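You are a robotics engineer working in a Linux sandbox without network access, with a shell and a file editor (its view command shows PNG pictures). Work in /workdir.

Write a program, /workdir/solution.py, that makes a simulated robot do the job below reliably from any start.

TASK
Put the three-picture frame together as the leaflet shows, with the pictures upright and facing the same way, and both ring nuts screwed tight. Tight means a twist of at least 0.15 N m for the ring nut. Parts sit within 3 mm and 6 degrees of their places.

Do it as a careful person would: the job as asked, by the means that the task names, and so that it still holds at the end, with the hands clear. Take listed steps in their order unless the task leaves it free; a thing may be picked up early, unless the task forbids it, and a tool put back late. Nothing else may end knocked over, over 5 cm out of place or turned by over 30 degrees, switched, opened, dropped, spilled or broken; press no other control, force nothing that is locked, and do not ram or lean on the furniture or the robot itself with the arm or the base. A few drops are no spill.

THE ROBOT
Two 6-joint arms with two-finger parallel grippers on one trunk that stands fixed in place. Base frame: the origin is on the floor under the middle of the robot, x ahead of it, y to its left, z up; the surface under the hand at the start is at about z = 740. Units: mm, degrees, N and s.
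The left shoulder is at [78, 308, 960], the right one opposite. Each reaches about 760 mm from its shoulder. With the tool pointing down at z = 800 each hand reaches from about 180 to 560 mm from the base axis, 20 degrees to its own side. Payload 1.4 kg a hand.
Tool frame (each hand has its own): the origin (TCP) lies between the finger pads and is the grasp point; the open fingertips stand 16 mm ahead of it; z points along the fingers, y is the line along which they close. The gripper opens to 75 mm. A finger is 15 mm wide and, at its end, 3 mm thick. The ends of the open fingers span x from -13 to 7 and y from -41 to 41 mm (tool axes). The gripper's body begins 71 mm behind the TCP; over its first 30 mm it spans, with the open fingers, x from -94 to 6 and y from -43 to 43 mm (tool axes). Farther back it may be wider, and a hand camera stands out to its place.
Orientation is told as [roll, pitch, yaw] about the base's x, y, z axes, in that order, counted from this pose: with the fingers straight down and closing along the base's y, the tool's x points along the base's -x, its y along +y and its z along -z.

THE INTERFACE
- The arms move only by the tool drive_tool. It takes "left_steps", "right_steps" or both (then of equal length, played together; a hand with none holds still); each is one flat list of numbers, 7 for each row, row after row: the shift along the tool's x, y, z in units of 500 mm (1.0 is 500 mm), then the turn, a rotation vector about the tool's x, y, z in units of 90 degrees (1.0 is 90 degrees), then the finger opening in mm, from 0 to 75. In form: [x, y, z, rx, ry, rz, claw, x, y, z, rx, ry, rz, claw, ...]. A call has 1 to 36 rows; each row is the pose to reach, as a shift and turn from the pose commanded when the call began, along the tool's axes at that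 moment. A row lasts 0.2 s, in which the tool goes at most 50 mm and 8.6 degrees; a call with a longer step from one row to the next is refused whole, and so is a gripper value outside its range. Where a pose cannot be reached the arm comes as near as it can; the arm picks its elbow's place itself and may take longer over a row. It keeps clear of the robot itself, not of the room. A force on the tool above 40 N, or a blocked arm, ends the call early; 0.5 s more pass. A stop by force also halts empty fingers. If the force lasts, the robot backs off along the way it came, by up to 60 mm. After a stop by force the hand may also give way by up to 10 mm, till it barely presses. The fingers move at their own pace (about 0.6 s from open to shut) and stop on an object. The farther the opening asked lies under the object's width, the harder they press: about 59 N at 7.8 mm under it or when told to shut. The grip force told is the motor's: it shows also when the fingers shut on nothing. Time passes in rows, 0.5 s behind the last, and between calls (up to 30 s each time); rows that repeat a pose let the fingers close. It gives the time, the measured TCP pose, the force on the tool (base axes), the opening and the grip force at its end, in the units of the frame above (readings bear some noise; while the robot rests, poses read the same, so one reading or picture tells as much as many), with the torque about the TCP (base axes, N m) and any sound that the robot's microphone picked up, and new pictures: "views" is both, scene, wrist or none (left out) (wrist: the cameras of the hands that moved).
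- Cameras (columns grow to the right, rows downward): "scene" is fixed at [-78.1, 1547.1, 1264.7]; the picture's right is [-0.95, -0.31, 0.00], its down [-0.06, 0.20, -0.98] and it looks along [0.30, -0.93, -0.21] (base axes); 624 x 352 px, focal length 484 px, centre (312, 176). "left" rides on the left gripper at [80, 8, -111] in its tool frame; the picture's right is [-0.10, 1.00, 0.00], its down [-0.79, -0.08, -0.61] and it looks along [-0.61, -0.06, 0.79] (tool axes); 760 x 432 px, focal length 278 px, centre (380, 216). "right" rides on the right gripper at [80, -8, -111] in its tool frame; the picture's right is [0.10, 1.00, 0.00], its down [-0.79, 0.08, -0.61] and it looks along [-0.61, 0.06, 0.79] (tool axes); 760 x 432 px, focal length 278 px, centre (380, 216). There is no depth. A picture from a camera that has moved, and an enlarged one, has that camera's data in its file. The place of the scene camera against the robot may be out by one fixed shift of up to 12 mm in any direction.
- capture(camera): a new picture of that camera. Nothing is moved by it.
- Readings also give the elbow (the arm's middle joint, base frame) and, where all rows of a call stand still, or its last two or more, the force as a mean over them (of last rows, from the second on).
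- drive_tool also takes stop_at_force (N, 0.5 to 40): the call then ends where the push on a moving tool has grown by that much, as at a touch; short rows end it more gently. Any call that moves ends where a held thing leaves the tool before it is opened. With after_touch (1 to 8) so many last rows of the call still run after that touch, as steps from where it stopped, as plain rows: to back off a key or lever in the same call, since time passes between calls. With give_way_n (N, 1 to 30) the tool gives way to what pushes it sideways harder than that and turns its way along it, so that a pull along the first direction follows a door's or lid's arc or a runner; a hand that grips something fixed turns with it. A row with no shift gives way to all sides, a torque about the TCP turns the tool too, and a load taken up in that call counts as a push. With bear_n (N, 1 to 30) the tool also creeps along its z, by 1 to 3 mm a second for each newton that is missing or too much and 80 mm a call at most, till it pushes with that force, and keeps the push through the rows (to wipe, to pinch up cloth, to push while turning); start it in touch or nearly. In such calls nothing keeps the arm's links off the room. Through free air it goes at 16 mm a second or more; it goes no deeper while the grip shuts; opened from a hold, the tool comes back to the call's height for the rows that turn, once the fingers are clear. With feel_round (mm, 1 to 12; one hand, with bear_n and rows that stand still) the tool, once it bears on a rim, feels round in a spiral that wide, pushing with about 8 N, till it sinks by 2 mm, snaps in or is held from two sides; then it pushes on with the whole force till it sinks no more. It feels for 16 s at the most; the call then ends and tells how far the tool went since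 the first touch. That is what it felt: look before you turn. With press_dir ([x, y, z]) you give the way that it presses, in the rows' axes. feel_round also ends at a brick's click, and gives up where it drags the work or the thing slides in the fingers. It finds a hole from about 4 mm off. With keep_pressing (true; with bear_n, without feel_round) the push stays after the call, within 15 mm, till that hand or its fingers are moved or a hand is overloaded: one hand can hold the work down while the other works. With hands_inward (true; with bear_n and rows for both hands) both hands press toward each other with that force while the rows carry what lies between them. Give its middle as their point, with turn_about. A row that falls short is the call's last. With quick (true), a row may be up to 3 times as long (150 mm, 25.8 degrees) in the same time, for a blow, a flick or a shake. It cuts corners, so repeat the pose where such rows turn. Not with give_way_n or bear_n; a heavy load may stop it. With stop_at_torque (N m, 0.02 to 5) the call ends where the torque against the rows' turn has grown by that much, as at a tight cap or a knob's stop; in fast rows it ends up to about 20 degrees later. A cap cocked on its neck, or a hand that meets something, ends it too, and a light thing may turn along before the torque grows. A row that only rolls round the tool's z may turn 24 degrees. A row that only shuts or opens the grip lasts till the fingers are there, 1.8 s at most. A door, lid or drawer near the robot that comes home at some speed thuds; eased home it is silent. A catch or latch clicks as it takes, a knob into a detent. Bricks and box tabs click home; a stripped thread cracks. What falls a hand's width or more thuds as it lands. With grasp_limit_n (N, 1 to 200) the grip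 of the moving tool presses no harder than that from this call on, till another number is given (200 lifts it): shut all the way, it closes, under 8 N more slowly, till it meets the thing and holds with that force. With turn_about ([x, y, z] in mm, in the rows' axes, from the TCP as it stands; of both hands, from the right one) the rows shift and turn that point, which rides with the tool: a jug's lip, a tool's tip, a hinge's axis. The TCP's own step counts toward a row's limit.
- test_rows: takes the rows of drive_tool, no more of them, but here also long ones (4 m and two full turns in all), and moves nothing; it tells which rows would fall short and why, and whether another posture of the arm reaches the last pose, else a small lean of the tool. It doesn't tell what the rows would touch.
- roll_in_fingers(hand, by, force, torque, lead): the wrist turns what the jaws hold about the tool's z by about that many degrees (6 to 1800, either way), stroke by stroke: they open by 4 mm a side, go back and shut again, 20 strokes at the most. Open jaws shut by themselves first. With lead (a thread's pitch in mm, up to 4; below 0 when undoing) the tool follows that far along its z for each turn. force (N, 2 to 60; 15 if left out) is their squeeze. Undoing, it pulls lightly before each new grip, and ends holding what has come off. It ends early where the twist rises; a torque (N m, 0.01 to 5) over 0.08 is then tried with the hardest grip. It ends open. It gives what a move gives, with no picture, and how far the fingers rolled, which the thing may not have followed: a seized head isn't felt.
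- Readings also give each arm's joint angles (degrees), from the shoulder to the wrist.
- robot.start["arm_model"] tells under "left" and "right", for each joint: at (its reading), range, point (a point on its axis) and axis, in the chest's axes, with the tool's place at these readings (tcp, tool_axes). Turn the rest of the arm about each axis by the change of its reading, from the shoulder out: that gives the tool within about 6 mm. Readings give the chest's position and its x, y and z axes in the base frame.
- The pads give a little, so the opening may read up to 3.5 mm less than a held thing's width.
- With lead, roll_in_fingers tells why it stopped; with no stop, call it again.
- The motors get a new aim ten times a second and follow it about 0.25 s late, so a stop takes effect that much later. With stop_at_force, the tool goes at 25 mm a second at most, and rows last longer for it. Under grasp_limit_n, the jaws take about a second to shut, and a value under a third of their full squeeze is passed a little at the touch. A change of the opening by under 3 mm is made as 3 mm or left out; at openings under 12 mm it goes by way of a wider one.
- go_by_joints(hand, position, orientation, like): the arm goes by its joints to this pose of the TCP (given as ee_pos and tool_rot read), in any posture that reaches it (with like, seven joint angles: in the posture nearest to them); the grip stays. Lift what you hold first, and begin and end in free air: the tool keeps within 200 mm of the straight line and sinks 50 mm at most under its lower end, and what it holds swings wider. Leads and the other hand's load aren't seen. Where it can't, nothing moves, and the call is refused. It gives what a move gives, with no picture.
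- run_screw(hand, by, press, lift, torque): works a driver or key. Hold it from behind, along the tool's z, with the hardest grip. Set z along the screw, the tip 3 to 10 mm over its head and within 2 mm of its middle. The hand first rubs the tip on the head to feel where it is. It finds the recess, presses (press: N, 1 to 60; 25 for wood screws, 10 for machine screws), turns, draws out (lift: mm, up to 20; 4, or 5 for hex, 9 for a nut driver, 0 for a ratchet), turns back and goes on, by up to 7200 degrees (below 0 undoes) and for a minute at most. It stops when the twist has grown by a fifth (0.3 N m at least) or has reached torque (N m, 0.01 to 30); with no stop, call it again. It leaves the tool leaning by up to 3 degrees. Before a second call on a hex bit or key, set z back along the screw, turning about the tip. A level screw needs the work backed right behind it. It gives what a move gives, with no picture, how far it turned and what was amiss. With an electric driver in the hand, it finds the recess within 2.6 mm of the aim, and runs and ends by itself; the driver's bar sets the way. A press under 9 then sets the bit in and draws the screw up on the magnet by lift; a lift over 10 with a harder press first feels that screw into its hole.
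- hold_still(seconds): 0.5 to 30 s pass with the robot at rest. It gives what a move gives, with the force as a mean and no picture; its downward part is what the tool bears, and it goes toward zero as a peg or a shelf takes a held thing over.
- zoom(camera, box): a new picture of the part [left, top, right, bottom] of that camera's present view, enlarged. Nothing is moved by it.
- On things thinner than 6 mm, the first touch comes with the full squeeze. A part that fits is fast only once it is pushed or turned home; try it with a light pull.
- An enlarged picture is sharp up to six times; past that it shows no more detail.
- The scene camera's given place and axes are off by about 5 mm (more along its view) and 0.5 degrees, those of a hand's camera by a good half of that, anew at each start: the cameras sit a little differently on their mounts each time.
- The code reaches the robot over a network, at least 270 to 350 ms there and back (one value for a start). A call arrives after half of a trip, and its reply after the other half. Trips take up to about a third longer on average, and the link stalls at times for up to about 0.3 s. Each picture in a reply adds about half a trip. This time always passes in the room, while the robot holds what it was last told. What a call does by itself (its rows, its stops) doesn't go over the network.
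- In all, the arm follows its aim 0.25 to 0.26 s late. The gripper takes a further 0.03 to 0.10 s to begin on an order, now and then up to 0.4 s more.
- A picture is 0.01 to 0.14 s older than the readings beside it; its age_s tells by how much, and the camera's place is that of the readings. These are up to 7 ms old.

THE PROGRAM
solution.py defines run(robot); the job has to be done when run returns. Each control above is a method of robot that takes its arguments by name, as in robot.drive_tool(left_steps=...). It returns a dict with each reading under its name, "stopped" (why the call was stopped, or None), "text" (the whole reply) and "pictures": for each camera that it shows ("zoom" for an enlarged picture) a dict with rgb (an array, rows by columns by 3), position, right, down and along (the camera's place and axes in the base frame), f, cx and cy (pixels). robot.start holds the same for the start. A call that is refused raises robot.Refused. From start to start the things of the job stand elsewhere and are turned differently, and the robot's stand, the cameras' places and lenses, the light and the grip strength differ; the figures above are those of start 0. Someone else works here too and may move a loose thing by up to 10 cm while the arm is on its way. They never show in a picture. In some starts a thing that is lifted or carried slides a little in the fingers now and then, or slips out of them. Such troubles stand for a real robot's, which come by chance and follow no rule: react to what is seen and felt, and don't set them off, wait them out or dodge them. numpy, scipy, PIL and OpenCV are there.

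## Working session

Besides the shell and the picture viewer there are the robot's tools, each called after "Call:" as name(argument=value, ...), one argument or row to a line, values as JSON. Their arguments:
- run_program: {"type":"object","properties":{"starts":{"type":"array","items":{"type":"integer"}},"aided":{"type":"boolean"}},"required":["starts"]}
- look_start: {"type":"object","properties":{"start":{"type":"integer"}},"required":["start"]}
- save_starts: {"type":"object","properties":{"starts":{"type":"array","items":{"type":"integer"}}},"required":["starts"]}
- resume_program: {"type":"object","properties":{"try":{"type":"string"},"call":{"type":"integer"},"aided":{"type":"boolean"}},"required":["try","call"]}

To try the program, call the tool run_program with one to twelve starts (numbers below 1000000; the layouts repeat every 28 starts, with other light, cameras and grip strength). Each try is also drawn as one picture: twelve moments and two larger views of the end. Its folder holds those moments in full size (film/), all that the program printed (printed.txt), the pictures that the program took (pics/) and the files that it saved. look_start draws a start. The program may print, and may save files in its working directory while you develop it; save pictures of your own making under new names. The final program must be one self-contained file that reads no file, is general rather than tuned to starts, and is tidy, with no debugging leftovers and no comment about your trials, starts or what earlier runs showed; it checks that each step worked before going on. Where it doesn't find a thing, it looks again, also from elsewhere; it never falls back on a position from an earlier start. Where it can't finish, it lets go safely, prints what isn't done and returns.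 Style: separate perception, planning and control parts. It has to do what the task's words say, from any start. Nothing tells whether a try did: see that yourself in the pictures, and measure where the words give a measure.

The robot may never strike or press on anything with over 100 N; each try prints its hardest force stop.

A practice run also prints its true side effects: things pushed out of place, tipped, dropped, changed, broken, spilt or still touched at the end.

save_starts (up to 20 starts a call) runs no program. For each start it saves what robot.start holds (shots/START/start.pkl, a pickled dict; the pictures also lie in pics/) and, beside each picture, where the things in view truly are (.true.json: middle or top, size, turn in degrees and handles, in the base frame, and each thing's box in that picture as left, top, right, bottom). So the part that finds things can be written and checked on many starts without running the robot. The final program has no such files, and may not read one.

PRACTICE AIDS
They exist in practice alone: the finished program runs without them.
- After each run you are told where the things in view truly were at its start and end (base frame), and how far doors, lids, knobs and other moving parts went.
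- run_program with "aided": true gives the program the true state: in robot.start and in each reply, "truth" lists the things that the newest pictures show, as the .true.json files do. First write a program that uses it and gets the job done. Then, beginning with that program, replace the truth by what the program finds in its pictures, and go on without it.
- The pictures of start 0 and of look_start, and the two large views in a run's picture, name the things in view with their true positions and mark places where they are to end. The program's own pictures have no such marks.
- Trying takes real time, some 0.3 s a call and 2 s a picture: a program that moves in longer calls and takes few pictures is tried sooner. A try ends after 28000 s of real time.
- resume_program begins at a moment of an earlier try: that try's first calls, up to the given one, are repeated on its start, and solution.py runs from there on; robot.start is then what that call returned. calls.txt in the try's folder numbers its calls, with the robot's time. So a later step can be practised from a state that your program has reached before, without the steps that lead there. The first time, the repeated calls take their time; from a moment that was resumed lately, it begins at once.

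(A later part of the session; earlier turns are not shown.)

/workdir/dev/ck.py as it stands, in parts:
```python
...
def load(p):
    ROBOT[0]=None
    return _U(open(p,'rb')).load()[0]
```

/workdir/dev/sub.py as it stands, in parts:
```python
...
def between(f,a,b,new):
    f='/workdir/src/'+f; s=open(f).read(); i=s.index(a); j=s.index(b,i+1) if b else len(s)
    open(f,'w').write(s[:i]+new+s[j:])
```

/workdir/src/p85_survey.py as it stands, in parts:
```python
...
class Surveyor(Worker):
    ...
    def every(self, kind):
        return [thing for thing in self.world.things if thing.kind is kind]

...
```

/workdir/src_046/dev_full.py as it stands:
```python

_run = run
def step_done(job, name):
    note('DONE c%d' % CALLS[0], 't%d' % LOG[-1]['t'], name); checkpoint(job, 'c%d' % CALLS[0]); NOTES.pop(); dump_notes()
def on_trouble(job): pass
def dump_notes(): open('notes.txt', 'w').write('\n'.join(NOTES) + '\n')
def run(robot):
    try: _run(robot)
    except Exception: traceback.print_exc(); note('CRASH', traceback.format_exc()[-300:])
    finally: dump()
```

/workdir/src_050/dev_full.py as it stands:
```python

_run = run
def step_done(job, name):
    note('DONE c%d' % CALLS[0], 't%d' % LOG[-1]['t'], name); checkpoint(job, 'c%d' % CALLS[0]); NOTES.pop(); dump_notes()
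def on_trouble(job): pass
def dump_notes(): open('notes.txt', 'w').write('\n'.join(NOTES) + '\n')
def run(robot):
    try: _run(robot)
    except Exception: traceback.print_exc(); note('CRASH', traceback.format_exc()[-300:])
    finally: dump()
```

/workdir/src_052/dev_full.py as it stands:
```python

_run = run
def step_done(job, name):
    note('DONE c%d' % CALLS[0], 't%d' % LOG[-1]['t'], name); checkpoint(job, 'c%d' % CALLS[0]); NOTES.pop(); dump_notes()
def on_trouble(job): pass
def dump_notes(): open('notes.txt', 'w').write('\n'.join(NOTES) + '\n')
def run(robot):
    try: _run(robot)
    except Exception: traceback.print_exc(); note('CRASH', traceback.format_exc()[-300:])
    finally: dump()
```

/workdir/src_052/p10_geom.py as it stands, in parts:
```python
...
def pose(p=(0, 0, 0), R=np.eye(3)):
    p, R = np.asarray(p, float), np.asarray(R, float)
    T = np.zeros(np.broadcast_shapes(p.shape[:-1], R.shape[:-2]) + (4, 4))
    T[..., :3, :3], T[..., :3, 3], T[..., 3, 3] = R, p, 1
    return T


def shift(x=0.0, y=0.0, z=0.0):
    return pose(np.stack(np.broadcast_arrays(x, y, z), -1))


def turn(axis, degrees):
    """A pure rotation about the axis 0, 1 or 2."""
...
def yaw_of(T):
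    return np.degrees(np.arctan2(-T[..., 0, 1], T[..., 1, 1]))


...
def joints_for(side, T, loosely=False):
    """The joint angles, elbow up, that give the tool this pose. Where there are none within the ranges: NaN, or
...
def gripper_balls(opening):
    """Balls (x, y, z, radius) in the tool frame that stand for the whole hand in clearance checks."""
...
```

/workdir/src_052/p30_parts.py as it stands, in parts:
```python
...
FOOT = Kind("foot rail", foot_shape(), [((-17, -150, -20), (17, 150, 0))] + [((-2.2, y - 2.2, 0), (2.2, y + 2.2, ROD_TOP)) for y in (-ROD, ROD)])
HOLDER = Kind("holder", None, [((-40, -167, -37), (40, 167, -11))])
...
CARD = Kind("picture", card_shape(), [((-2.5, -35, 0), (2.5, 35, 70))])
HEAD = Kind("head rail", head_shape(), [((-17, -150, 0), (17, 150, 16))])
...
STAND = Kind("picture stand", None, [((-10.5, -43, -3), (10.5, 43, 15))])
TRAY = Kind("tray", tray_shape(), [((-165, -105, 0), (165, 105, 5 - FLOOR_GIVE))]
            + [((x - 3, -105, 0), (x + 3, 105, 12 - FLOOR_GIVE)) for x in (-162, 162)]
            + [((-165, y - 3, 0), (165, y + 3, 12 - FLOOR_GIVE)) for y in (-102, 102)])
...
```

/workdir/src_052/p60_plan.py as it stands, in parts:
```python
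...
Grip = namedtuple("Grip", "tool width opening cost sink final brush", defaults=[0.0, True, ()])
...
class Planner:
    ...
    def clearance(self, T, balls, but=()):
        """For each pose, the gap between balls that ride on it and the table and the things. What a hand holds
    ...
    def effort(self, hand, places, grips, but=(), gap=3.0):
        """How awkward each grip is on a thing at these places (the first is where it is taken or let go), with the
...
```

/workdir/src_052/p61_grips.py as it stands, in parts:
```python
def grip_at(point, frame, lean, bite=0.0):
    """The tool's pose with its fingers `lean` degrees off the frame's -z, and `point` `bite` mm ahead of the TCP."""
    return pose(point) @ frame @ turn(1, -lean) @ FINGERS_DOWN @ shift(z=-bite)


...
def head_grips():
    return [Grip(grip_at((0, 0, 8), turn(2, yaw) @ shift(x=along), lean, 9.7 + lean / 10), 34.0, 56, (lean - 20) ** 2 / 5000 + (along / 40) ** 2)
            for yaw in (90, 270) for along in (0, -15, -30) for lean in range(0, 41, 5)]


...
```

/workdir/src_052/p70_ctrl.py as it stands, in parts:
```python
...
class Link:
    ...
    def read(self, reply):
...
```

Call:
resume_program(
  try="052_start128",
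  call=855,
  aided=true,
)

```text
start 128: the program ran to its end; ended at 1982 s after 130 calls; force stops 0; side effects: none; picture: runs/053_start128/film.png
truly, at the start (base frame, mm): grooved post middle [343.0, 262.0, 788.0], turned -99.0 degrees; grooved post middle [330.0, 173.0, 788.0], turned -99.0 degrees; grooved post middle [412.0, 252.0, 788.0], turned -99.0 degrees; grooved post middle [399.0, 163.0, 788.0], turned -99.0 degrees; small flower picture middle [445.0, -507.0, 780.0], turned -85.0 degrees; small elephant picture middle [346.0, -516.0, 780.0], turned -85.0 degrees; small fish picture middle [545.0, -498.0, 780.0], turned -85.0 degrees; head rail middle [437.0, -410.0, 753.0], turned 5.0 degrees; ring nut middle [636.0, 195.0, 746.0], turned 2.0 degrees; ring nut middle [519.0, 127.0, 751.0], turned -53.0 degrees; foot rail middle [465.0, -130.0, 815.0], turned -90.0 degrees; frame holder middle [465.0, -130.0, 753.0], turned -90.0 degrees; small picture tray middle [442.0, -471.0, 749.0], turned -85.0 degrees; frame post tray middle [434.0, 198.0, 748.0], turned -99.0 degrees
truly, at the end (base frame, mm): grooved post middle [465.0, -8.0, 810.0], turned -90.0 degrees; grooved post middle [465.0, -171.0, 810.0], turned -90.0 degrees; grooved post middle [465.0, -90.0, 810.0], turned -90.0 degrees; grooved post middle [464.0, -251.0, 810.0], turned -90.0 degrees; small flower picture middle [465.0, -49.0, 812.0], turned -90.0 degrees; small elephant picture middle [464.0, -130.0, 812.0], turned -90.0 degrees; small fish picture middle [464.0, -211.0, 812.0], turned -90.0 degrees; head rail middle [465.0, -130.0, 856.0], turned 90.0 degrees; ring nut middle [465.0, 11.0, 882.0], turned -179.0 degrees; ring nut middle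 [464.0, -271.0, 882.0], turned -52.0 degrees; small picture tray middle [442.0, -471.0, 749.0], turned -85.0 degrees; frame post tray middle [434.0, 198.0, 748.0], turned -99.0 degrees; foot rail middle [465.0, -130.0, 815.0], turned -90.0 degrees; frame holder middle [465.0, -130.0, 753.0], turned -90.0 degrees
Trouble: test.
```

```bash
cd /workdir && W=170 ./nt 053_start128 | grep -v '^D v' | head -90
```

```text
== 053_start128
TROUBLE c711 test
ORIENT left False 0 0.62/54 0.54/32 0.00/0 0.00/0 0.06/6 0.35/8 tilt 0.2
ORIENT left False -5 0.92/53 0.93/15 0.00/0 0.00/0 0.00/0 0.00/0 tilt 9.1
ORIENT left False 5 0.91/56 0.94/20 0.00/0 0.00/0 0.00/0 0.00/0 tilt 8.7
ORIENT left False -10 0.90/54 0.90/25 0.00/0 0.00/0 0.00/0 0.00/0 tilt 9.1
ORIENT left False 10 0.66/48 0.60/28 0.37/6 0.00/0 0.33/6 0.46/9 tilt 5.8
ORIENT left False 5 0.91/56 0.94/20 0.00/0 0.00/0 0.00/0 0.00/0 tilt 8.7
ORIENT right False 0 0.97/57 0.80/36 0.00/0 0.00/0 0.00/0 0.00/0 tilt 8.9
ORIENT right False -5 0.98/58 0.97/23 0.00/0 0.00/0 0.00/0 0.00/0 tilt 8.8
ORIENT right False 5 0.94/61 0.90/32 0.00/0 0.00/0 0.00/0 0.00/0 tilt 7.8
ORIENT right False -10 0.98/57 0.83/33 0.00/0 0.00/0 0.00/0 0.00/0 tilt 8.7
ORIENT right False 10 0.51/51 0.73/43 0.89/6 0.33/6 0.88/3 0.35/6 tilt 1.1
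ORIENT right False -5 0.98/58 0.97/23 0.00/0 0.00/0 0.00/0 0.00/0 tilt 8.8
  near [0.16 1.29 1.03 -0.25 -0.17 0.27]
stood up [0.50 -0.20 1.46 0.54 -0.06 -0.16] [-4.7, -0.7, -0.7] ([465.0, -130.0, 856.0], 90.0, 0)
swing right 105.00 -30.00 20.00
  nut z 87.26 slip -64 2 ([465.0, 11.0, 882.0], -174.0, 0) ([465.0, -130.0, 856.0], 90.0, 0)
  nut z 87.22 slip -0 1 ([465.0, 11.0, 882.0], -174.0, 0) ([465.0, -130.0, 856.0], 90.0, 0)
  nut z 87.03 slip -0 1 ([465.0, 11.0, 882.0], -174.0, 0) ([465.0, -130.0, 856.0], 90.0, 0)
    twist 20.00 0.37 14.70
    twist 10.00 0.42 15.30
    twist 0.00 0.29 15.60
  nut z 87.05 slip 25 1 ([465.0, 11.0, 882.0], -179.0, 0) ([464.0, -131.0, 856.0], 90.0, 0)
DONE c760 t1857 tightening the left ring nut
swing right 100.00 -80.00 10.00
  nut z 87.60 slip 1 1 ([465.0, -271.0, 883.0], 101.0, 0) ([464.0, -131.0, 856.0], 90.0, 0)
  nut z 87.60 slip -0 1 ([465.0, -271.0, 883.0], 101.0, 0) ([464.0, -131.0, 856.0], 90.0, 0)
  nut z 87.36 slip -2 1 ([465.0, -271.0, 883.0], 101.0, 0) ([464.0, -131.0, 856.0], 90.0, 0)
    twist 90.00 0.10 15.30
    twist 80.00 0.05 15.30
    twist 70.00 0.10 15.30
    twist 60.00 0.12 15.30
    twist 50.00 0.09 15.30
    twist 40.00 0.09 15.30
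    twist 30.00 0.11 15.30
    twist 20.00 0.10 15.30
    twist 10.00 0.11 15.30
    twist 0.00 0.12 15.30
    twist -10.00 0.09 15.30
    twist -20.00 0.13 15.30
    twist -30.00 0.10 15.30
    twist -40.00 0.11 15.30
    twist -50.00 0.05 15.30
    twist -60.00 0.11 15.30
    twist -70.00 0.12 15.30
    twist -80.00 0.06 15.30
  nut z 86.95 slip 2 1 ([465.0, -271.0, 883.0], -78.0, 0) ([464.0, -130.0, 856.0], 90.0, 0)
    twist 90.00 0.11 15.30
    twist 80.00 0.11 15.30
    twist 70.00 0.07 15.30
    twist 60.00 0.11 15.30
    twist 50.00 0.12 15.30
    twist 40.00 0.11 15.30
    twist 30.00 0.07 15.30
    twist 20.00 0.09 15.30
    twist 10.00 0.10 15.30
    twist 0.00 0.13 15.30
    twist -10.00 0.10 15.30
    twist -20.00 0.11 15.30
    twist -30.00 0.18 15.30
    twist -40.00 0.10 15.30
    twist -50.00 0.14 15.30
    twist -60.00 0.12 15.30
    twist -70.00 0.12 15.30
    twist -80.00 0.11 15.30
  nut z 86.64 slip 1 1 ([464.0, -271.0, 882.0], 103.0, 0) ([464.0, -130.0, 856.0], 90.0, 0)
    twist 90.00 0.11 15.30
    twist 80.00 0.19 15.30
    twist 70.00 0.18 15.30
    twist 60.00 0.18 15.30
    twist 50.00 0.14 15.30
    twist 40.00 0.12 15.30
    twist 30.00 0.20 15.30
    twist 20.00 0.21 15.30
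    twist 10.00 0.19 15.30
    twist 0.00 0.10 15.00
    twist -10.00 0.19 14.70
    twist -20.00 0.19 14.70
    twist -30.00 0.12 14.70
    twist -40.00 0.22 14.70
    twist -50.00 0.23 14.70
    twist -60.00 0.30 14.70
    twist -70.00 0.34 14.70
    twist -80.00 0.40 14.70
  nut z 86.42 slip 25 1 ([464.0, -271.0, 882.0], -52.0, 0) ([465.0, -130.0, 856.0], 90.0, 0)
DONE c838 t1978 tightening the right ring nut
```

```bash
cd /workdir && W=170 ./nt 052_start128 | sed -n 175,216p; echo; W=170 ./nt 052_start147 | awk '/DONE.*picture 3/{f=1} f{print} /DONE.*head rail/{exit}'
```

```text
DONE c377 t662 picture 3
move head rail 0.16 right lean 20 34.00 [465.10 -136.94 846.92] True
TROUBLE c382 the head rail is not where it was
ORIENT left False 0.96/35 0.98/14 0.98/14 0.97/17 0.67/24
ORIENT left False 0.96/35 0.98/14 0.98/14 0.97/17 0.67/24
D v403 l leaflet score 0.85  sup [1.00] 25 at 750,-110 tilt 3 dz -2 
D v404 l tray score 0.66  sup [0.99] 33 at 540,170 tilt 0 dz -1 true 110
D v405 l ring nut score 0.72  sup [0.90 0.90 0.90] 42 at 631,190 tilt 1 dz -6 true 7
D v406 l ring nut score 0.66  sup [0.83 0.82 0.82] 50 at 532,121 tilt 1 dz -1 true 14
ORIENT right False 0.99/39 0.94/20 0.83/14 0.93/18 0.75/14
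ORIENT right False 0.99/39 0.94/20 0.83/14 0.93/18 0.75/14
D v423 r tray score 0.91  sup [0.97] 34 at 450,-480 tilt 0 dz -1 true 12
D v437 r head rail score 0.81  sup [0.95 0.95 0.95] 23 at 458,-447 tilt 0 dz 2 true 23
move head rail inf left lean 0 34.00 [465.24 -136.83 846.89] True
TROUBLE c417 no way was found to take the head rail
ORIENT left False 0.99/34 0.98/14 0.99/14 0.97/17 0.66/23
ORIENT left False 0.99/34 0.98/14 0.99/14 0.97/17 0.66/23
D v449 l leaflet score 0.85  sup [1.00] 26 at 750,-110 tilt 3 dz -1 
D v450 l tray score 0.66  sup [0.99] 33 at 540,170 tilt 0 dz -1 true 110
D v451 l ring nut score 0.68  sup [0.89 0.88 0.88] 42 at 631,190 tilt 1 dz -5 true 7
D v452 l ring nut score 0.67  sup [0.84 0.84 0.84] 50 at 529,124 tilt 1 dz -0 true 10
ORIENT right False 0.99/39 0.93/20 0.82/14 0.93/18 0.75/14
ORIENT right False 0.99/39 0.93/20 0.82/14 0.93/18 0.75/14
D v469 r tray score 0.91  sup [0.99] 34 at 450,-480 tilt 0 dz -1 true 12
D v490 l head rail score 0.75  sup [0.84 0.84 0.84] 60 at 437,-440 tilt 0 dz 1 true 1
move head rail 0.75 right lean 25 34.00 [465.25 -136.75 846.85] True
  near [0.10 0.30 -1.90 -0.29 -0.11 -0.18]
take head rail right miss [0.38 -0.71 -0.37 -0.11 -0.15 0.07] width 33.60
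  view [-0.02 0.74 -0.68] [212.67 -158.15 -60.22] q [14.82 29.42 81.81 59.89 66.02 -68.37]
  view [-0.02 0.74 -0.67] [150.49 -220.20 -206.08] q [14.82 29.42 81.87 59.84 66.02 -68.38]
  level [0.25 -0.63 -0.22] [-0.12 -0.04 -0.11 -0.39 -0.07 -0.01]
  aim 0 [-1.48 -1.36 -2.98 -1.50] h 4.3 [0.29 -0.75 -0.21]
  aim 1 [0.99 -0.52 0.29 -0.67] h 5.6 [0.28 -0.07 -0.04]
  aim 2 [-1.67 -0.46 -1.56 -0.64] h 7.0 [0.35 -0.21 0.15]
  aim 3 [0.81 -0.27 0.56 -0.44] h 7.4 [0.30 0.17 0.07]
  PECK c494 [-1.17 -0.97 -12.00] [-1.00 -0.93 -7.60]
  ends [-0.59 -0.54 89.25] [-0.58 -0.58 84.88]
  ends [-0.51 -0.54 84.49] [0.55 -0.73 74.23]
  ends [0.07 0.60 71.43] [0.36 0.60 71.23]
SETTLED head rail 0.00 [-0.50 -0.00 0.81 0.13 -0.10 -0.21] ([465.0, -129.0, 856.0], 90.0, 0)
SETTLED head rail True [-0.09 0.00 0.32 -0.02 -0.16 -0.14] ([465.0, -129.0, 856.0], 90.0, 0)
DONE c518 t954 the head rail

DONE c422 t718 picture 3
move head rail inf left lean 0 34.00 [520.95 -131.26 847.22] True
TROUBLE c422 no way was found to take the head rail
ORIENT left False 0.92/33 0.94/10 0.99/6 0.92/13 0.62/16
ORIENT left False 0.92/33 0.94/10 0.99/6 0.92/13 0.62/16
D v509 l leaflet score 0.75  sup [0.99] 13 at 840,-150 tilt 3 dz -1 
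D v510 l head rail score 0.87  sup [0.94 0.94 0.94] 44 at 465,-398 tilt 1 dz -2 true 46
D v511 l tray score 0.92  sup [0.99] 34 at 520,190 tilt 0 dz -1 true 20
D v512 l ring nut score 0.70  sup [0.90 0.90 0.90] 46 at 577,241 tilt 1 dz -1 true 7
D v513 l ring nut score 0.63  sup [0.81 0.81 0.80] 37 at 670,82 tilt 11 dz -7 true 8
ORIENT right False 0.92/49 0.88/9 0.82/14 0.91/19 0.89/14
ORIENT right False 0.92/49 0.88/9 0.82/14 0.91/19 0.89/14
D v531 r tray score 0.89  sup [0.93] 47 at 520,-460 tilt 1 dz 3 true 9
move head rail 0.36 right lean 40 34.00 [520.81 -131.47 847.18] True
  near [-1.44 -1.72 0.80 -0.07 -0.07 -0.30]
take head rail right miss [0.07 0.77 -0.72 -0.10 0.26 -0.07] width 33.60
  view [-0.01 0.78 -0.63] [221.32 -143.02 -60.04] q [10.52 42.37 63.69 65.14 49.61 -74.33]
  view [-0.01 0.78 -0.63] [142.97 -278.27 -127.92] q [10.53 42.38 63.71 65.13 49.61 -74.33]
  level [0.56 -0.04 0.20] [0.17 0.01 -0.51 0.10 -0.10 0.11]
  aim 0 [-3.02 -0.53 -2.31 -0.65] h 5.1 [0.54 -0.25 0.26]
  aim 1 [-0.87 -0.19 -0.98 -0.31] h 6.0 [0.55 0.02 0.10]
  aim 2 [-0.81 -0.47 -1.15 -0.60] h 5.6 [0.63 -0.02 0.06]
  aim 3 [-3.72 0.34 -3.26 0.20] h 5.5 [0.73 -0.48 0.24]
  aim 4 [1.92 1.34 1.93 1.21] h 5.4 [0.64 0.13 0.14]
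  aim 5 [-0.63 -0.20 -1.41 -0.33] h 10.0 [0.55 0.46 -0.03]
  aim 6 [-1.22 -0.49 -1.37 -0.63] h 6.0 [0.71 -0.09 0.12]
  aim 7 [0.96 -1.03 0.59 -1.16] h 8.1 [0.63 0.35 0.06]
  aim 8 [0.44 0.96 0.66 0.83] h 8.5 [0.63 0.34 0.18]
  PECK c497 [-0.03 1.30 -3.05] [0.99 1.33 0.55]
  ends [0.84 0.96 95.48] [0.51 0.96 95.46]
  level [-0.20 -0.35 -0.05] [0.12 -0.02 -0.90 0.43 -0.27 -0.08]
  aim 0 [-0.53 0.42 -0.40 0.42] h 3.7 [-0.12 -0.41 0.03]
  aim 1 [-1.35 0.60 -0.72 0.60] h 8.7 [-0.23 0.19 0.14]
  aim 2 [-1.71 -0.59 -1.49 -0.59] h 7.4 [-0.20 -0.06 0.05]
  aim 3 [0.74 -0.51 0.46 -0.52] h 9.0 [-0.19 0.28 -0.04]
  PECK c518 [0.02 -0.81 -9.75] [-0.32 -0.81 -8.58]
  ends [-0.33 -0.56 87.76] [-0.44 -0.56 86.70]
  ends [0.18 0.53 70.82] [0.35 0.53 71.34]
SETTLED head rail 0.00 [-0.54 -0.02 1.14 -0.18 -0.09 -0.18] ([516.0, -129.0, 856.0], 90.0, 0)
SETTLED head rail True [-0.17 -0.00 0.62 -0.04 -0.32 -0.21] ([516.0, -129.0, 856.0], 90.0, 0)
DONE c541 t917 the head rail
```

```bash
cd /workdir && W=170 ./nt 052_start155 | grep -B12 -A8 'no clear way' | head -60; W=170 ./nt 052_start143 | grep -B14 -A14 'not where it was' | head -60
```

```text
take ring nut left miss [-0.22 0.82 -0.25 -0.07 -0.38 -0.09] width 22.20
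ROUTE short 4.09
  view [0.91 0.41 -0.07] [-48.24 278.15 -41.55] q [43.56 7.17 131.91 0.80 151.72 44.35]
  level [-0.02 0.30 -0.01] [-0.07 0.04 -0.25 0.05 0.08 -0.02]
  aim 0 [-1.92 1.99] h 8.8 [0.01 0.15 0.26]
  aim 1 [-0.13 0.30] h 7.0 [0.31 -0.02 0.34]
  PECK c631 [0.50 0.28 -3.77]
  nut at [0.87 0.02 -4.20 1.28 -1.04 0.80]
SETTLED ring nut True [-0.03 -0.05 0.35 -0.47 -0.85 1.91] ([415.0, 161.0, 887.0], 134.0, 0)
DONE c636 t1248 putting on the left ring nut
swing left 70.00 -110.00 10.00
ROUTE short 10.98
TROUBLE c636 the right arm has no clear way
ORIENT left False 0.93/62 0.93/32 0.94/5 0.97/5 0.00/0 0.00/0
ORIENT left False 0.93/62 0.93/32 0.94/5 0.97/5 0.00/0 0.00/0
D v631 l leaflet score 0.83  sup [1.00] 22 at 730,40 tilt 2 dz 3 true 18
D v634 l tray score 0.73  sup [0.99] 32 at 430,330 tilt 0 dz -0 true 25
ORIENT right False 0.94/62 0.98/31 0.00/0 0.00/0 0.98/5 0.98/5
ORIENT right False 0.94/62 0.98/31 0.00/0 0.00/0 0.98/5 0.98/5
D v654 r tray score 0.73  sup [0.99] 34 at 440,-310 tilt 1 dz 0 true 41
swing left 70.00 -110.00 10.00
  PECK c490 [-0.50 0.33 -2.42] [-0.01 0.36 1.34]
  ends [0.63 0.28 95.27] [0.10 0.28 95.55]
  level [-0.38 0.27 0.39] [0.12 -0.08 -0.39 0.12 0.06 -0.05]
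  aim 0 [-3.12 1.01 -1.45 0.77] h 9.3 [-0.32 0.20 0.42]
  aim 1 [-1.30 -0.64 -0.56 -0.87] h 6.7 [-0.11 -0.15 0.23]
  aim 2 [0.03 -0.10 0.08 -0.37] h 8.3 [-0.19 0.06 0.10]
  PECK c510 [0.81 -0.48 -12.85] [1.10 -0.43 -7.37]
  ends [0.74 -0.13 88.73] [0.34 -0.17 84.03]
  ends [0.86 0.00 70.36] [0.82 0.00 70.32]
SETTLED head rail 0.00 [-0.30 0.00 0.05 0.01 -0.06 -0.04] ([415.0, -79.0, 856.0], 90.0, 0)
SETTLED head rail True [-0.12 0.00 0.40 0.01 -0.22 0.02] ([415.0, -79.0, 856.0], 90.0, 0)
DONE c528 t890 the head rail
D v564 l ring nut score 0.78  sup [0.86 0.86 0.86] 52 at 541,256 tilt 18 dz 2 true 13
move ring nut 1.11 left lean 120 16.00 [409.90 289.76 755.91] False
TROUBLE c536 the ring nut is not where it was
ORIENT left False 0.83/63 0.79/34 0.95/5 0.00/0 0.53/5 0.00/0
ORIENT left False 0.83/63 0.79/34 0.95/5 0.00/0 0.53/5 0.00/0
D v581 l leaflet score 0.85  sup [0.99] 23 at 720,-80 tilt 3 dz -1 
D v582 l ring nut score 0.69  sup [0.88 0.88 0.88] 44 at 511,265 tilt 11 dz 0 true 14
D v583 l ring nut score 0.61  sup [0.86 0.86 0.86] 48 at 535,307 tilt 1 dz 0 true 12
D v585 l tray score 0.83  sup [0.99] 32 at 400,270 tilt 0 dz 2 true 9
ORIENT right False 0.88/71 0.83/37 0.00/0 0.00/0 0.00/0 0.76/5
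ORIENT right False 0.88/71 0.83/37 0.00/0 0.00/0 0.00/0 0.76/5
D v606 r tray score 0.66  sup [0.99] 33 at 440,-410 tilt 0 dz 0 true 61
D v614 l ring nut score 0.76  sup [0.94 0.92 0.92] 47 at 514,268 tilt 11 dz 1 true 12
move ring nut 1.09 left lean 104 16.00 [497.30 313.34 756.07] False
  near [0.69 0.16 -0.58 -0.12 -0.15 -0.03]
take ring nut left miss [-0.10 -0.30 -1.23 -0.03 -0.13 -0.06] width 14.80
put down 5 [-3.81 0.79 -0.73]
```

```bash
cd /workdir && ./mk.sh src/dev_truth.py src/dev_full.py && cat dev/ck.py && cat > /tmp/a.py <<'E'
exec(open('dev/ck.py').read()); j=load('runs/052_start147/c422.pkl')
h=j.every(HEAD)[0]
print(h.pose.round(1))
for t in j.world.things:
    if t.kind in (STAND,TRAY,HOLDER,FOOT): print(t.kind.name,t.pose[:3,3].round(0),round(yaw_of(t.pose)))
G=head_grips()
for hand in j.hands:
    e=j.planner.effort(hand,h.pose,G,[h]); print(hand.side,e.round(2))
    for goal in [j.foot.pose @ shift(z=np.array([70, 120])) @ turn(2, yaw) for yaw in (0, 180)]:
        print(' goal',j.planner.effort(hand,goal,G,[h]).round(2))
E
python3 /tmp/a.py; grep 'head rail' runs/052_start147/notes.txt | head -30 | cut -c1-170
```

```text
import sys; _a=sys.argv; sys.argv=['x']
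exec(open('/workdir/solution.py').read())
sys.argv=_a
def load(p):
    ROBOT[0]=None
    return _U(open(p,'rb')).load()[0]
[[-0.00 -1.00 0.00 516.10]
 [1.00 -0.00 -0.00 -403.10]
 [0.00 0.00 1.00 744.60]
 [0.00 0.00 0.00 1.00]]
foot rail [521.00 -131.00 777.00] 0
holder [521.00 -131.00 777.00] 0
tray [507.00 190.00 740.00] 0
picture stand [518.00 -502.00 745.00] 1
picture stand [418.00 -502.00 745.00] 0
tray [520.00 -469.00 740.00] 0
picture stand [420.00 -505.00 745.00] 0
picture stand [520.00 -505.00 745.00] 0
picture stand [620.00 -504.00 745.00] 0
picture stand [618.00 -501.00 745.00] 1
left [inf inf inf inf inf inf inf inf inf inf inf inf inf inf inf inf inf inf inf inf inf inf inf inf inf inf inf inf inf inf inf inf inf inf inf inf inf inf inf inf inf inf inf inf inf inf inf inf inf
 inf inf inf inf inf]
 goal [inf inf inf inf inf inf inf inf inf inf inf inf inf inf inf inf inf inf inf inf inf inf inf inf inf inf inf inf inf inf inf inf inf inf inf inf inf inf inf inf inf inf inf inf inf inf inf inf inf
 inf inf inf inf inf]
 goal [inf inf inf inf inf inf inf inf inf inf inf inf inf inf inf inf inf inf inf inf inf inf inf inf inf inf inf inf inf inf inf inf inf inf inf inf inf inf inf inf inf inf inf inf inf inf inf inf inf
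 inf inf inf inf inf]
right [inf inf inf inf inf inf inf inf inf inf inf inf inf inf inf inf inf inf inf inf inf inf inf inf inf inf inf inf inf inf inf inf inf inf inf inf inf inf inf inf inf inf inf inf inf inf inf inf inf
 inf inf inf inf inf]
 goal [inf inf inf inf 2.06 1.05 0.51 0.27 0.19 inf inf inf inf 1.77 0.97 0.50 0.28 0.17 inf inf inf inf 1.61 0.95 0.55 0.32 0.21 inf inf inf inf inf inf inf inf inf inf inf inf inf inf inf inf inf inf inf
 inf inf inf inf inf inf inf inf]
 goal [inf inf inf inf inf inf inf inf inf inf inf inf inf inf inf inf inf inf inf inf inf inf inf inf inf inf inf inf inf inf inf 2.06 1.05 0.51 0.27 0.19 inf inf inf inf 1.77 0.97 0.50 0.28 0.17 inf inf
 inf inf 1.61 0.95 0.55 0.32 0.21]
D v7 l head rail score 0.95  sup [0.91 0.91 0.91] 56 at 542,-384 tilt 1 dz -2 true 35
  v31 r head rail z1.0 sup 0.99 30  [-2.35 -2.66 -2.59 -0.44 -0.40 0.51] sd [3.10 2.80 3.10 0.90 0.60 0.80] 0.1s
  v38 r head rail z1.0 sup 0.95 32  [1.10 0.23 3.61 0.48 1.20 -0.35] sd [2.20 2.50 2.80 0.60 0.50 0.50] 0.1s
  v43 r head rail z1.0 sup 0.85 38  [-0.49 -0.29 1.03 -0.40 -0.02 0.05] sd [0.80 1.60 1.70 0.40 0.40 0.30] 0.1s
R head rail [2.61 -3.07 -0.33] yaw 0 tilt 0/0  
move head rail inf left lean 0 34.00 [520.95 -131.26 847.22] True
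TROUBLE c422 no way was found to take the head rail
D v510 l head rail score 0.87  sup [0.94 0.94 0.94] 44 at 465,-398 tilt 1 dz -2 true 46
  v527 r head rail z1.0 sup 0.99 30  [1.70 -0.66 -0.12 -0.30 -0.38 -0.35] sd [3.40 2.00 2.30 0.40 0.40 0.70] 0.0s
  v530 r head rail z1.0 sup 0.95 39  [1.70 1.58 3.24 0.27 0.92 -0.39] sd [2.10 2.00 2.20 0.40 0.50 0.50] 0.1s
  v533 r head rail z1.0 sup 0.86 38  [-0.21 -0.77 -0.56 -0.19 -0.21 -0.00] sd [0.90 1.50 1.70 0.30 0.40 0.30] 0.1s
move head rail 0.36 right lean 40 34.00 [520.81 -131.47 847.18] True
  v535 r head rail z1.0 sup 0.93 33  [0.24 -0.58 -0.21 -0.38 -0.02 0.09] sd [1.50 1.90 1.60 0.40 0.50 0.30] 0.1s
  v536 r head rail z1.0 sup 0.96 36  [-0.19 -0.17 -0.06 -0.23 0.01 -0.06] sd [0.50 1.80 0.80 0.30 0.50 0.20] 0.1s
take head rail right miss [0.07 0.77 -0.72 -0.10 0.26 -0.07] width 33.60
  v537 r head rail z1.0 sup 0.82 30  [0.09 -0.11 -0.84 0.37 0.02 0.02] sd [0.30 1.20 1.10 1.60 0.40 0.40] 0.1s
  v538 r head rail z1.0 sup 0.62 29  [-0.12 0.59 -0.72 0.56 0.09 -0.06] sd [0.20 1.10 0.50 0.50 0.40 0.20] 0.1s
  v543 l head rail z4.2 sup 0.81 55  [2.01 -0.10 0.44 -0.42 -1.39 0.52] sd [1.50 12.10 1.60 0.70 0.60 0.30] 0.2s
  v545 l head rail z2.0 sup 0.54 57 LOST [-1.31 3.82 -1.41 1.05 0.12 -0.03] sd [0.90 4.30 0.50 0.20 0.40 0.30] 0.2s
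  v547 l head rail z2.9 sup 0.71 32  [-1.55 3.72 -0.32 0.03 -0.05 0.18] sd [1.20 4.40 0.70 0.20 0.40 0.30] 0.1s
  v549 l head rail z1.8 sup 0.75 23  [-1.82 1.32 -0.05 0.07 -0.03 -0.42] sd [0.80 1.50 0.30 0.20 0.40 0.30] 0.1s
  v551 l head rail z2.9 sup 0.72 40  [-0.31 0.04 0.62 -0.00 0.07 0.04] sd [0.70 0.60 0.50 0.50 0.40 0.30] 0.2s
  v553 l head rail z1.8 sup 0.74 28  [-1.30 -0.05 0.07 0.03 0.14 -0.51] sd [0.70 0.50 0.20 0.10 0.40 0.20] 0.0s
  v555 l head rail z4.1 sup 0.87 48  [0.79 -0.12 0.07 -0.30 -0.73 0.43] sd [0.80 1.00 0.70 0.20 0.50 0.30] 0.2s
  v557 l head rail z1.9 sup 0.83 58  [-0.83 1.35 -0.38 0.17 0.46 -0.10] sd [0.60 0.60 0.40 0.10 0.30 0.20] 0.0s
  v559 l head rail z4.2 sup 0.87 50  [1.02 -0.65 -0.03 -0.10 -0.50 0.15] sd [0.50 0.70 0.40 0.50 0.40 0.20] 0.2s
  v561 l head rail z2.0 sup 0.81 60  [-0.87 1.79 -0.40 0.21 0.26 -0.16] sd [0.50 0.70 0.30 0.10 0.30 0.10] 0.0s
  v563 l head rail z3.0 sup 0.71 39  [0.04 -0.04 0.23 0.01 -0.02 0.06] sd [0.70 0.80 0.50 0.20 0.40 0.20] 0.0s
  v565 l head rail z1.9 sup 0.75 27  [-1.15 0.08 -0.07 0.11 0.02 -0.42] sd [0.50 0.40 0.20 0.10 0.40 0.20] 0.0s
  v567 l head rail z3.0 sup 0.71 39  [0.19 0.16 -0.48 -0.03 0.06 -0.02] sd [0.60 0.50 0.50 0.50 0.40 0.20] 0.1s
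```

```bash
cd /workdir && cat > /tmp/a.py <<'E'
exec(open('dev/ck.py').read()); j=load('runs/052_start147/c422.pkl')
h=j.every(HEAD)[0]
hand=j.right
for op in (56,50,46,44):
  G=[g._replace(opening=op) for g in head_grips()]
  e=j.planner.effort(hand,h.pose,G,[h]); print(op,e.round(2).reshape(6,9).min(1))
for g in head_grips()[:9]+head_grips()[27:36]:
    T=h.pose@g.tool
    print([ (t.kind.name[:5], round(float(j.planner.clearance(T[None],gripper_balls(56),[o for o in j.world.things if o is not t])[0]),1)) for t in j.world.things if t.kind in (TRAY,STAND,HOLDER,FOOT,CARD)], np.isfinite(hand.joints_for(T)).all())
E
python3 /tmp/a.py | cut -c1-220
```

```text
56 [inf inf inf inf inf inf]
50 [inf inf inf 0.12 0.12 0.12]
46 [inf inf inf 0.11 0.11 0.11]
44 [inf inf inf 0.11 0.11 0.11]
[('foot ', 10.7), ('holde', 10.7), ('tray', 10.7), ('pictu', 10.7), ('pictu', 10.7), ('tray', 2.4), ('pictu', 10.7), ('pictu', 10.7), ('pictu', 10.7), ('pictu', 10.7), ('pictu', 10.7), ('pictu', 10.7), ('pictu', 10.7)] F
[('foot ', 10.6), ('holde', 10.6), ('tray', 10.6), ('pictu', 10.6), ('pictu', 10.6), ('tray', 2.5), ('pictu', 10.6), ('pictu', 10.6), ('pictu', 10.6), ('pictu', 10.6), ('pictu', 10.6), ('pictu', 10.6), ('pictu', 10.6)] F
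[('foot ', 10.6), ('holde', 10.6), ('tray', 10.6), ('pictu', 10.6), ('pictu', 10.6), ('tray', 2.5), ('pictu', 10.6), ('pictu', 10.6), ('pictu', 10.6), ('pictu', 10.6), ('pictu', 10.6), ('pictu', 10.6), ('pictu', 10.6)] F
[('foot ', 10.6), ('holde', 10.6), ('tray', 10.6), ('pictu', 10.6), ('pictu', 10.6), ('tray', 2.5), ('pictu', 10.6), ('pictu', 10.6), ('pictu', 10.6), ('pictu', 10.6), ('pictu', 10.6), ('pictu', 10.6), ('pictu', 10.6)] F
[('foot ', 10.6), ('holde', 10.6), ('tray', 10.6), ('pictu', 10.6), ('pictu', 10.6), ('tray', 2.5), ('pictu', 10.6), ('pictu', 10.6), ('pictu', 10.6), ('pictu', 10.6), ('pictu', 10.6), ('pictu', 10.6), ('pictu', 10.6)] F
[('foot ', 10.6), ('holde', 10.6), ('tray', 10.6), ('pictu', 10.6), ('pictu', 10.6), ('tray', 2.5), ('pictu', 10.6), ('pictu', 10.6), ('pictu', 10.6), ('pictu', 10.6), ('pictu', 10.6), ('pictu', 10.6), ('pictu', 10.6)] F
[('foot ', 10.7), ('holde', 10.7), ('tray', 10.7), ('pictu', 10.7), ('pictu', 10.7), ('tray', 2.5), ('pictu', 10.7), ('pictu', 10.7), ('pictu', 10.7), ('pictu', 10.7), ('pictu', 10.7), ('pictu', 10.7), ('pictu', 10.7)] F
[('foot ', 10.7), ('holde', 10.7), ('tray', 10.7), ('pictu', 10.7), ('pictu', 10.7), ('tray', 2.5), ('pictu', 10.7), ('pictu', 10.7), ('pictu', 10.7), ('pictu', 10.7), ('pictu', 10.7), ('pictu', 10.7), ('pictu', 10.7)] F
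[('foot ', 10.8), ('holde', 10.8), ('tray', 10.8), ('pictu', 10.8), ('pictu', 10.8), ('tray', 2.5), ('pictu', 10.8), ('pictu', 10.8), ('pictu', 10.8), ('pictu', 10.8), ('pictu', 10.8), ('pictu', 10.8), ('pictu', 10.8)] F
[('foot ', 10.7), ('holde', 10.7), ('tray', 10.7), ('pictu', 10.7), ('pictu', 10.7), ('tray', 2.4), ('pictu', 10.7), ('pictu', 10.7), ('pictu', 10.7), ('pictu', 10.7), ('pictu', 10.7), ('pictu', 10.7), ('pictu', 10.7)] T
[('foot ', 10.7), ('holde', 10.7), ('tray', 10.7), ('pictu', 10.7), ('pictu', 10.7), ('tray', 2.5), ('pictu', 10.7), ('pictu', 10.7), ('pictu', 10.7), ('pictu', 10.7), ('pictu', 10.7), ('pictu', 10.7), ('pictu', 10.7)] T
[('foot ', 10.6), ('holde', 10.6), ('tray', 10.6), ('pictu', 10.6), ('pictu', 10.6), ('tray', 2.5), ('pictu', 10.6), ('pictu', 10.6), ('pictu', 10.6), ('pictu', 10.6), ('pictu', 10.6), ('pictu', 10.6), ('pictu', 10.6)] T
[('foot ', 10.6), ('holde', 10.6), ('tray', 10.6), ('pictu', 10.6), ('pictu', 10.6), ('tray', 2.5), ('pictu', 10.6), ('pictu', 10.6), ('pictu', 10.6), ('pictu', 10.6), ('pictu', 10.6), ('pictu', 10.6), ('pictu', 10.6)] T
[('foot ', 10.6), ('holde', 10.6), ('tray', 10.6), ('pictu', 10.6), ('pictu', 10.6), ('tray', 2.5), ('pictu', 10.6), ('pictu', 10.6), ('pictu', 10.6), ('pictu', 10.6), ('pictu', 10.6), ('pictu', 10.6), ('pictu', 10.6)] T
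[('foot ', 10.7), ('holde', 10.7), ('tray', 10.7), ('pictu', 10.7), ('pictu', 10.7), ('tray', 2.5), ('pictu', 10.7), ('pictu', 10.7), ('pictu', 10.7), ('pictu', 10.7), ('pictu', 10.7), ('pictu', 10.7), ('pictu', 10.7)] T
[('foot ', 10.7), ('holde', 10.7), ('tray', 10.7), ('pictu', 10.7), ('pictu', 10.7), ('tray', 2.5), ('pictu', 10.7), ('pictu', 10.7), ('pictu', 10.7), ('pictu', 10.7), ('pictu', 10.7), ('pictu', 10.7), ('pictu', 10.7)] T
[('foot ', 10.7), ('holde', 10.7), ('tray', 10.7), ('pictu', 10.7), ('pictu', 10.7), ('tray', 2.5), ('pictu', 10.7), ('pictu', 10.7), ('pictu', 10.7), ('pictu', 10.7), ('pictu', 10.7), ('pictu', 10.7), ('pictu', 10.7)] T
[('foot ', 10.8), ('holde', 10.8), ('tray', 10.8), ('pictu', 10.8), ('pictu', 10.8), ('tray', 2.5), ('pictu', 10.8), ('pictu', 10.8), ('pictu', 10.8), ('pictu', 10.8), ('pictu', 10.8), ('pictu', 10.8), ('pictu', 10.8)] T
```

```bash
cd /workdir && python3 - <<'E'
import sys; sys.path.insert(0,'dev')
from sub import *
between('p61_grips.py','def head_grips():','def lying_tool','''def head_grips():
    """Grips across the rail; the narrower and the higher ones are for a rail that lies next to a rim."""
    return [Grip(grip_at((0, 0, z), turn(2, yaw) @ shift(x=along), lean, 9.7 + lean / 10), 34.0, opening,
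                 cost + (lean - 20) ** 2 / 5000 + (along / 40) ** 2)
            for z, opening, cost in ((8, 56, 0), (8, 46, 0.25), (13.5, 46, 0.9))
            for yaw in (90, 270) for along in (0, -15, -30, -45) for lean in range(0, 41, 5)]


''')
E
W=170 ./nt 052_start131 | grep -B75 -A40 'does not go into the grooves' | grep -v 'aim [1-9]\|^D v\|ORIENT'
```

```text
  PECK c309 [-0.16 -1.17 0.48] [-0.29 -1.18 -0.44]
  grooves [0.44 -5.35 -0.84] [0.20 7.69 -1.97] [1.00 0.53] [-0.16 -0.64]
  grooves [0.73 -5.54 -0.93] [0.26 8.07 -2.08] [1.52 0.51] [-0.04 -0.77]
  mouth [0.63 38.61 75.96] [-0.96 121.72 76.00]
  level [-0.05 -0.15 -0.13] [0.05 0.13 -0.85 0.73 -0.02 -0.03]
  aim 0 [-1.46 -1.91 -1.12 -1.74] h 10.4 [-0.21 -0.16 -0.16]
  PECK c331 [3.19 3.32 -0.34] [2.85 3.30 -1.00]
  grooves [-2.45 -8.96 -0.46] [-1.47 5.58 -1.27] [0.69 0.66] [-1.49 0.18]
  mouth [0.80 39.42 75.98] [0.04 123.93 75.98]
  level [1.09 -0.79 0.08] [0.05 0.06 0.04 -0.25 -0.06 0.04]
  aim 0 [1.42 2.61 1.35 2.65] h 15.7 [0.98 -0.72 0.10]
  PECK c351 [1.22 1.21 2.50] [0.95 1.21 2.36]
  grooves [-1.30 -8.41 2.63] [-1.53 3.95 2.48] [0.63 0.44] [-0.12 -0.40]
  mouth [0.68 39.45 75.98] [-0.56 121.84 76.00]
  level [0.03 0.37 -0.60] [0.05 0.10 -0.60 0.28 -0.06 -0.31]
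  aim 0 [-1.89 -0.69 -0.97 -0.56] h 7.3 [-0.18 0.29 -0.66]
  PECK c383 [-0.33 0.32 -4.21] [-0.15 0.31 -5.46]
  grooves [0.48 -6.28 -4.23] [-0.02 5.81 -5.46] [0.38 0.37] [-0.20 -0.62]
  grooves [-1.21 -9.42 -17.98] [-0.26 6.35 -17.90] [0.32 0.38] [-2.73 0.76]
  mouth [0.51 39.83 75.98] [0.68 125.81 75.93]
  level [0.91 -0.70 0.39] [0.07 0.16 -0.17 -0.28 -0.08 -0.08]
  aim 0 [0.66 -0.05 0.17 0.02] h 16.2 [0.82 -0.57 0.47]
  PECK c407 [0.88 1.66 0.28] [0.59 1.66 -0.15]
  grooves [-0.39 -9.83 0.50] [-1.29 2.59 0.28] [0.43 0.43] [-0.44 -0.27]
  mouth [0.65 39.75 75.98] [-0.42 122.07 76.00]
  level [0.04 -0.10 0.06] [0.04 0.22 -0.64 0.37 -0.16 -0.10]
  aim 0 [-1.86 -0.29 -1.74 -0.16] h 9.8 [-0.08 -0.16 0.00]
  PECK c423 [1.21 0.18 0.13] [1.05 0.18 -0.80]
  grooves [-0.96 -6.50 -0.17] [-1.00 5.54 -1.05] [0.48 0.34] [-0.11 -0.49]
  mouth [0.57 39.63 75.98] [-0.72 121.77 76.00]
  level [0.17 -0.60 0.03] [0.05 -0.12 -0.23 -0.16 -0.07 -0.00]
  aim 0 [1.07 0.57 1.07 0.65] h 11.1 [0.33 -0.57 0.07]
  PECK c435 [0.11 -0.20 2.38] [0.03 -0.21 1.85]
  grooves [-0.05 -6.16 2.88] [-0.61 6.09 2.36] [0.64 0.53] [-0.11 -0.58]
TROUBLE c438 the picture does not go into the grooves
  view [-0.04 0.81 -0.59] [218.73 -127.65 -136.04] q [46.87 52.76 41.34 54.57 64.77 -35.79]
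  mouth [0.77 39.36 75.98] [-0.68 121.70 76.00]
  level [-0.03 -0.33 -0.10] [0.02 -0.05 0.03 -0.03 -0.05 -0.03]
  aim 0 [-0.81 -2.18 -0.59 -1.99] h 13.6 [-0.29 -0.39 -0.03]
  PECK c475 [0.81 0.60 3.65] [0.71 0.59 2.67]
  grooves [-0.15 -6.38 3.08] [-0.06 5.85 2.06] [0.59 0.52] [-0.11 -0.35]
  mouth [0.72 39.52 75.98] [-0.55 121.77 76.00]
  level [-0.20 -0.40 0.11] [0.04 -0.09 -0.54 0.28 -0.10 0.04]
  aim 0 [-1.45 -1.30 -1.31 -1.10] h 12.6 [-0.38 -0.34 0.04]
  PECK c490 [0.48 0.74 -0.90] [0.26 0.72 -2.42]
  grooves [-0.20 -6.90 -0.68] [-0.15 5.53 -2.17] [0.67 0.59] [-0.17 -0.30]
  grooves [-0.74 -7.56 -1.06] [-0.80 5.54 -2.42] [0.65 0.51] [-0.64 -0.40]
  mouth [0.68 39.45 75.98] [-0.65 122.28 76.01]
  level [0.76 -0.86 -0.06] [0.04 -0.11 -0.35 -0.06 -0.05 -0.09]
  aim 0 [0.73 1.72 0.89 1.81] h 15.7 [0.65 -0.78 -0.05]
```

```bash
cd /workdir && W=170 ./nt 052_start131 | awk '/DONE.*post 4/{f=1} f{print} /DONE.*picture 1/{exit}' | grep -v '^D v\|ORIENT' | sed -n '1,75p'; W=170 ./nt 052_start131 | grep 'PECK\|TROUBLE\|DONE' | awk '/post 4/{f=1} f' | head -50
```

```text
DONE c211 t394 post 4
move picture 1.44 left lean 50 5.00 [410.88 69.64 830.93] True
  near [-4.04 2.82 -0.13 -0.39 -0.51 0.39]
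take picture left miss [-0.34 0.69 -0.04 -0.03 -0.27 0.28] width 4.00
  view [-0.05 -0.89 -0.46] [197.67 93.17 -73.38] q [18.80 15.98 101.10 40.09 43.69 -64.08]
  mouth [-0.04 -40.62 75.98] [0.01 40.78 76.00]
  level [0.04 -0.36 0.27] [0.03 0.15 -0.30 0.05 -0.03 0.04]
  aim 0 [-1.02 1.94 -1.65 2.00] h 10.1 [0.20 -0.37 0.35]
  aim 1 [0.56 0.45 0.47 0.52] h 6.4 [0.29 -0.38 -0.08]
  aim 2 [-1.20 0.58 -1.19 0.66] h 6.8 [0.44 -0.33 -0.19]
  aim 3 [1.57 0.15 1.52 0.22] h 9.4 [0.23 -0.87 -0.13]
  aim 4 [0.33 -0.56 0.39 -0.51] h 8.6 [0.11 -0.68 -0.18]
  aim 5 [-1.02 0.93 -1.12 0.98] h 5.8 [0.24 -0.29 -0.05]
  aim 6 [0.30 -0.79 0.34 -0.74] h 8.4 [0.09 -0.69 -0.16]
  aim 7 [-1.04 -0.69 -1.03 -0.64] h 7.1 [0.18 -0.40 -0.14]
  aim 8 [-0.88 0.47 -1.06 0.53] h 6.7 [0.23 -0.32 0.01]
  aim 9 [0.01 -0.02 -0.21 0.03] h 7.3 [0.13 -0.48 0.05]
  PECK c244 [-1.23 0.29 -4.59] [-1.21 0.29 -3.81]
  grooves [0.36 -6.04 -4.75] [0.73 5.80 -4.04] [0.19 -0.41] [-0.30 -0.24]
  grooves [-0.54 -5.69 -17.08] [0.04 5.59 -16.64] [0.24 -0.15] [0.13 0.18]
card in [0.26 -0.13 59.14 0.31 -0.04 -0.00]
SETTLED picture True [-0.02 -0.01 0.24 -0.00 -0.02 0.07] None
DONE c252 t473 picture 1
DONE c211 t394 post 4
  PECK c244 [-1.23 0.29 -4.59] [-1.21 0.29 -3.81]
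DONE c252 t473 picture 1
  PECK c281 [-0.63 -1.27 -2.14] [-0.62 -1.28 -3.23]
  PECK c309 [-0.16 -1.17 0.48] [-0.29 -1.18 -0.44]
  PECK c331 [3.19 3.32 -0.34] [2.85 3.30 -1.00]
  PECK c351 [1.22 1.21 2.50] [0.95 1.21 2.36]
  PECK c383 [-0.33 0.32 -4.21] [-0.15 0.31 -5.46]
  PECK c407 [0.88 1.66 0.28] [0.59 1.66 -0.15]
  PECK c423 [1.21 0.18 0.13] [1.05 0.18 -0.80]
  PECK c435 [0.11 -0.20 2.38] [0.03 -0.21 1.85]
TROUBLE c438 the picture does not go into the grooves
  PECK c475 [0.81 0.60 3.65] [0.71 0.59 2.67]
  PECK c490 [0.48 0.74 -0.90] [0.26 0.72 -2.42]
  PECK c513 [-0.10 -0.16 -2.92] [0.04 -0.17 -3.88]
  PECK c535 [0.86 -0.14 0.68] [0.81 -0.14 0.02]
  PECK c552 [-0.60 0.07 -0.15] [-0.72 0.07 -1.06]
DONE c563 t964 picture 2
  PECK c591 [-0.77 -0.62 -2.97] [-0.94 -0.64 -4.73]
DONE c604 t1027 picture 3
  PECK c642 [-0.34 -0.99 -8.37] [0.09 -0.93 -2.73]
DONE c666 t1123 the head rail
  PECK c709 [-0.34 0.08 -2.16]
DONE c720 t1218 putting on the right ring nut
DONE c795 t1449 running down the right ring nut
  PECK c834 [-0.24 0.70 -4.48]
DONE c839 t1533 putting on the left ring nut
DONE c995 t1905 tightening the left ring nut
DONE c1105 t2094 tightening the right ring nut
```

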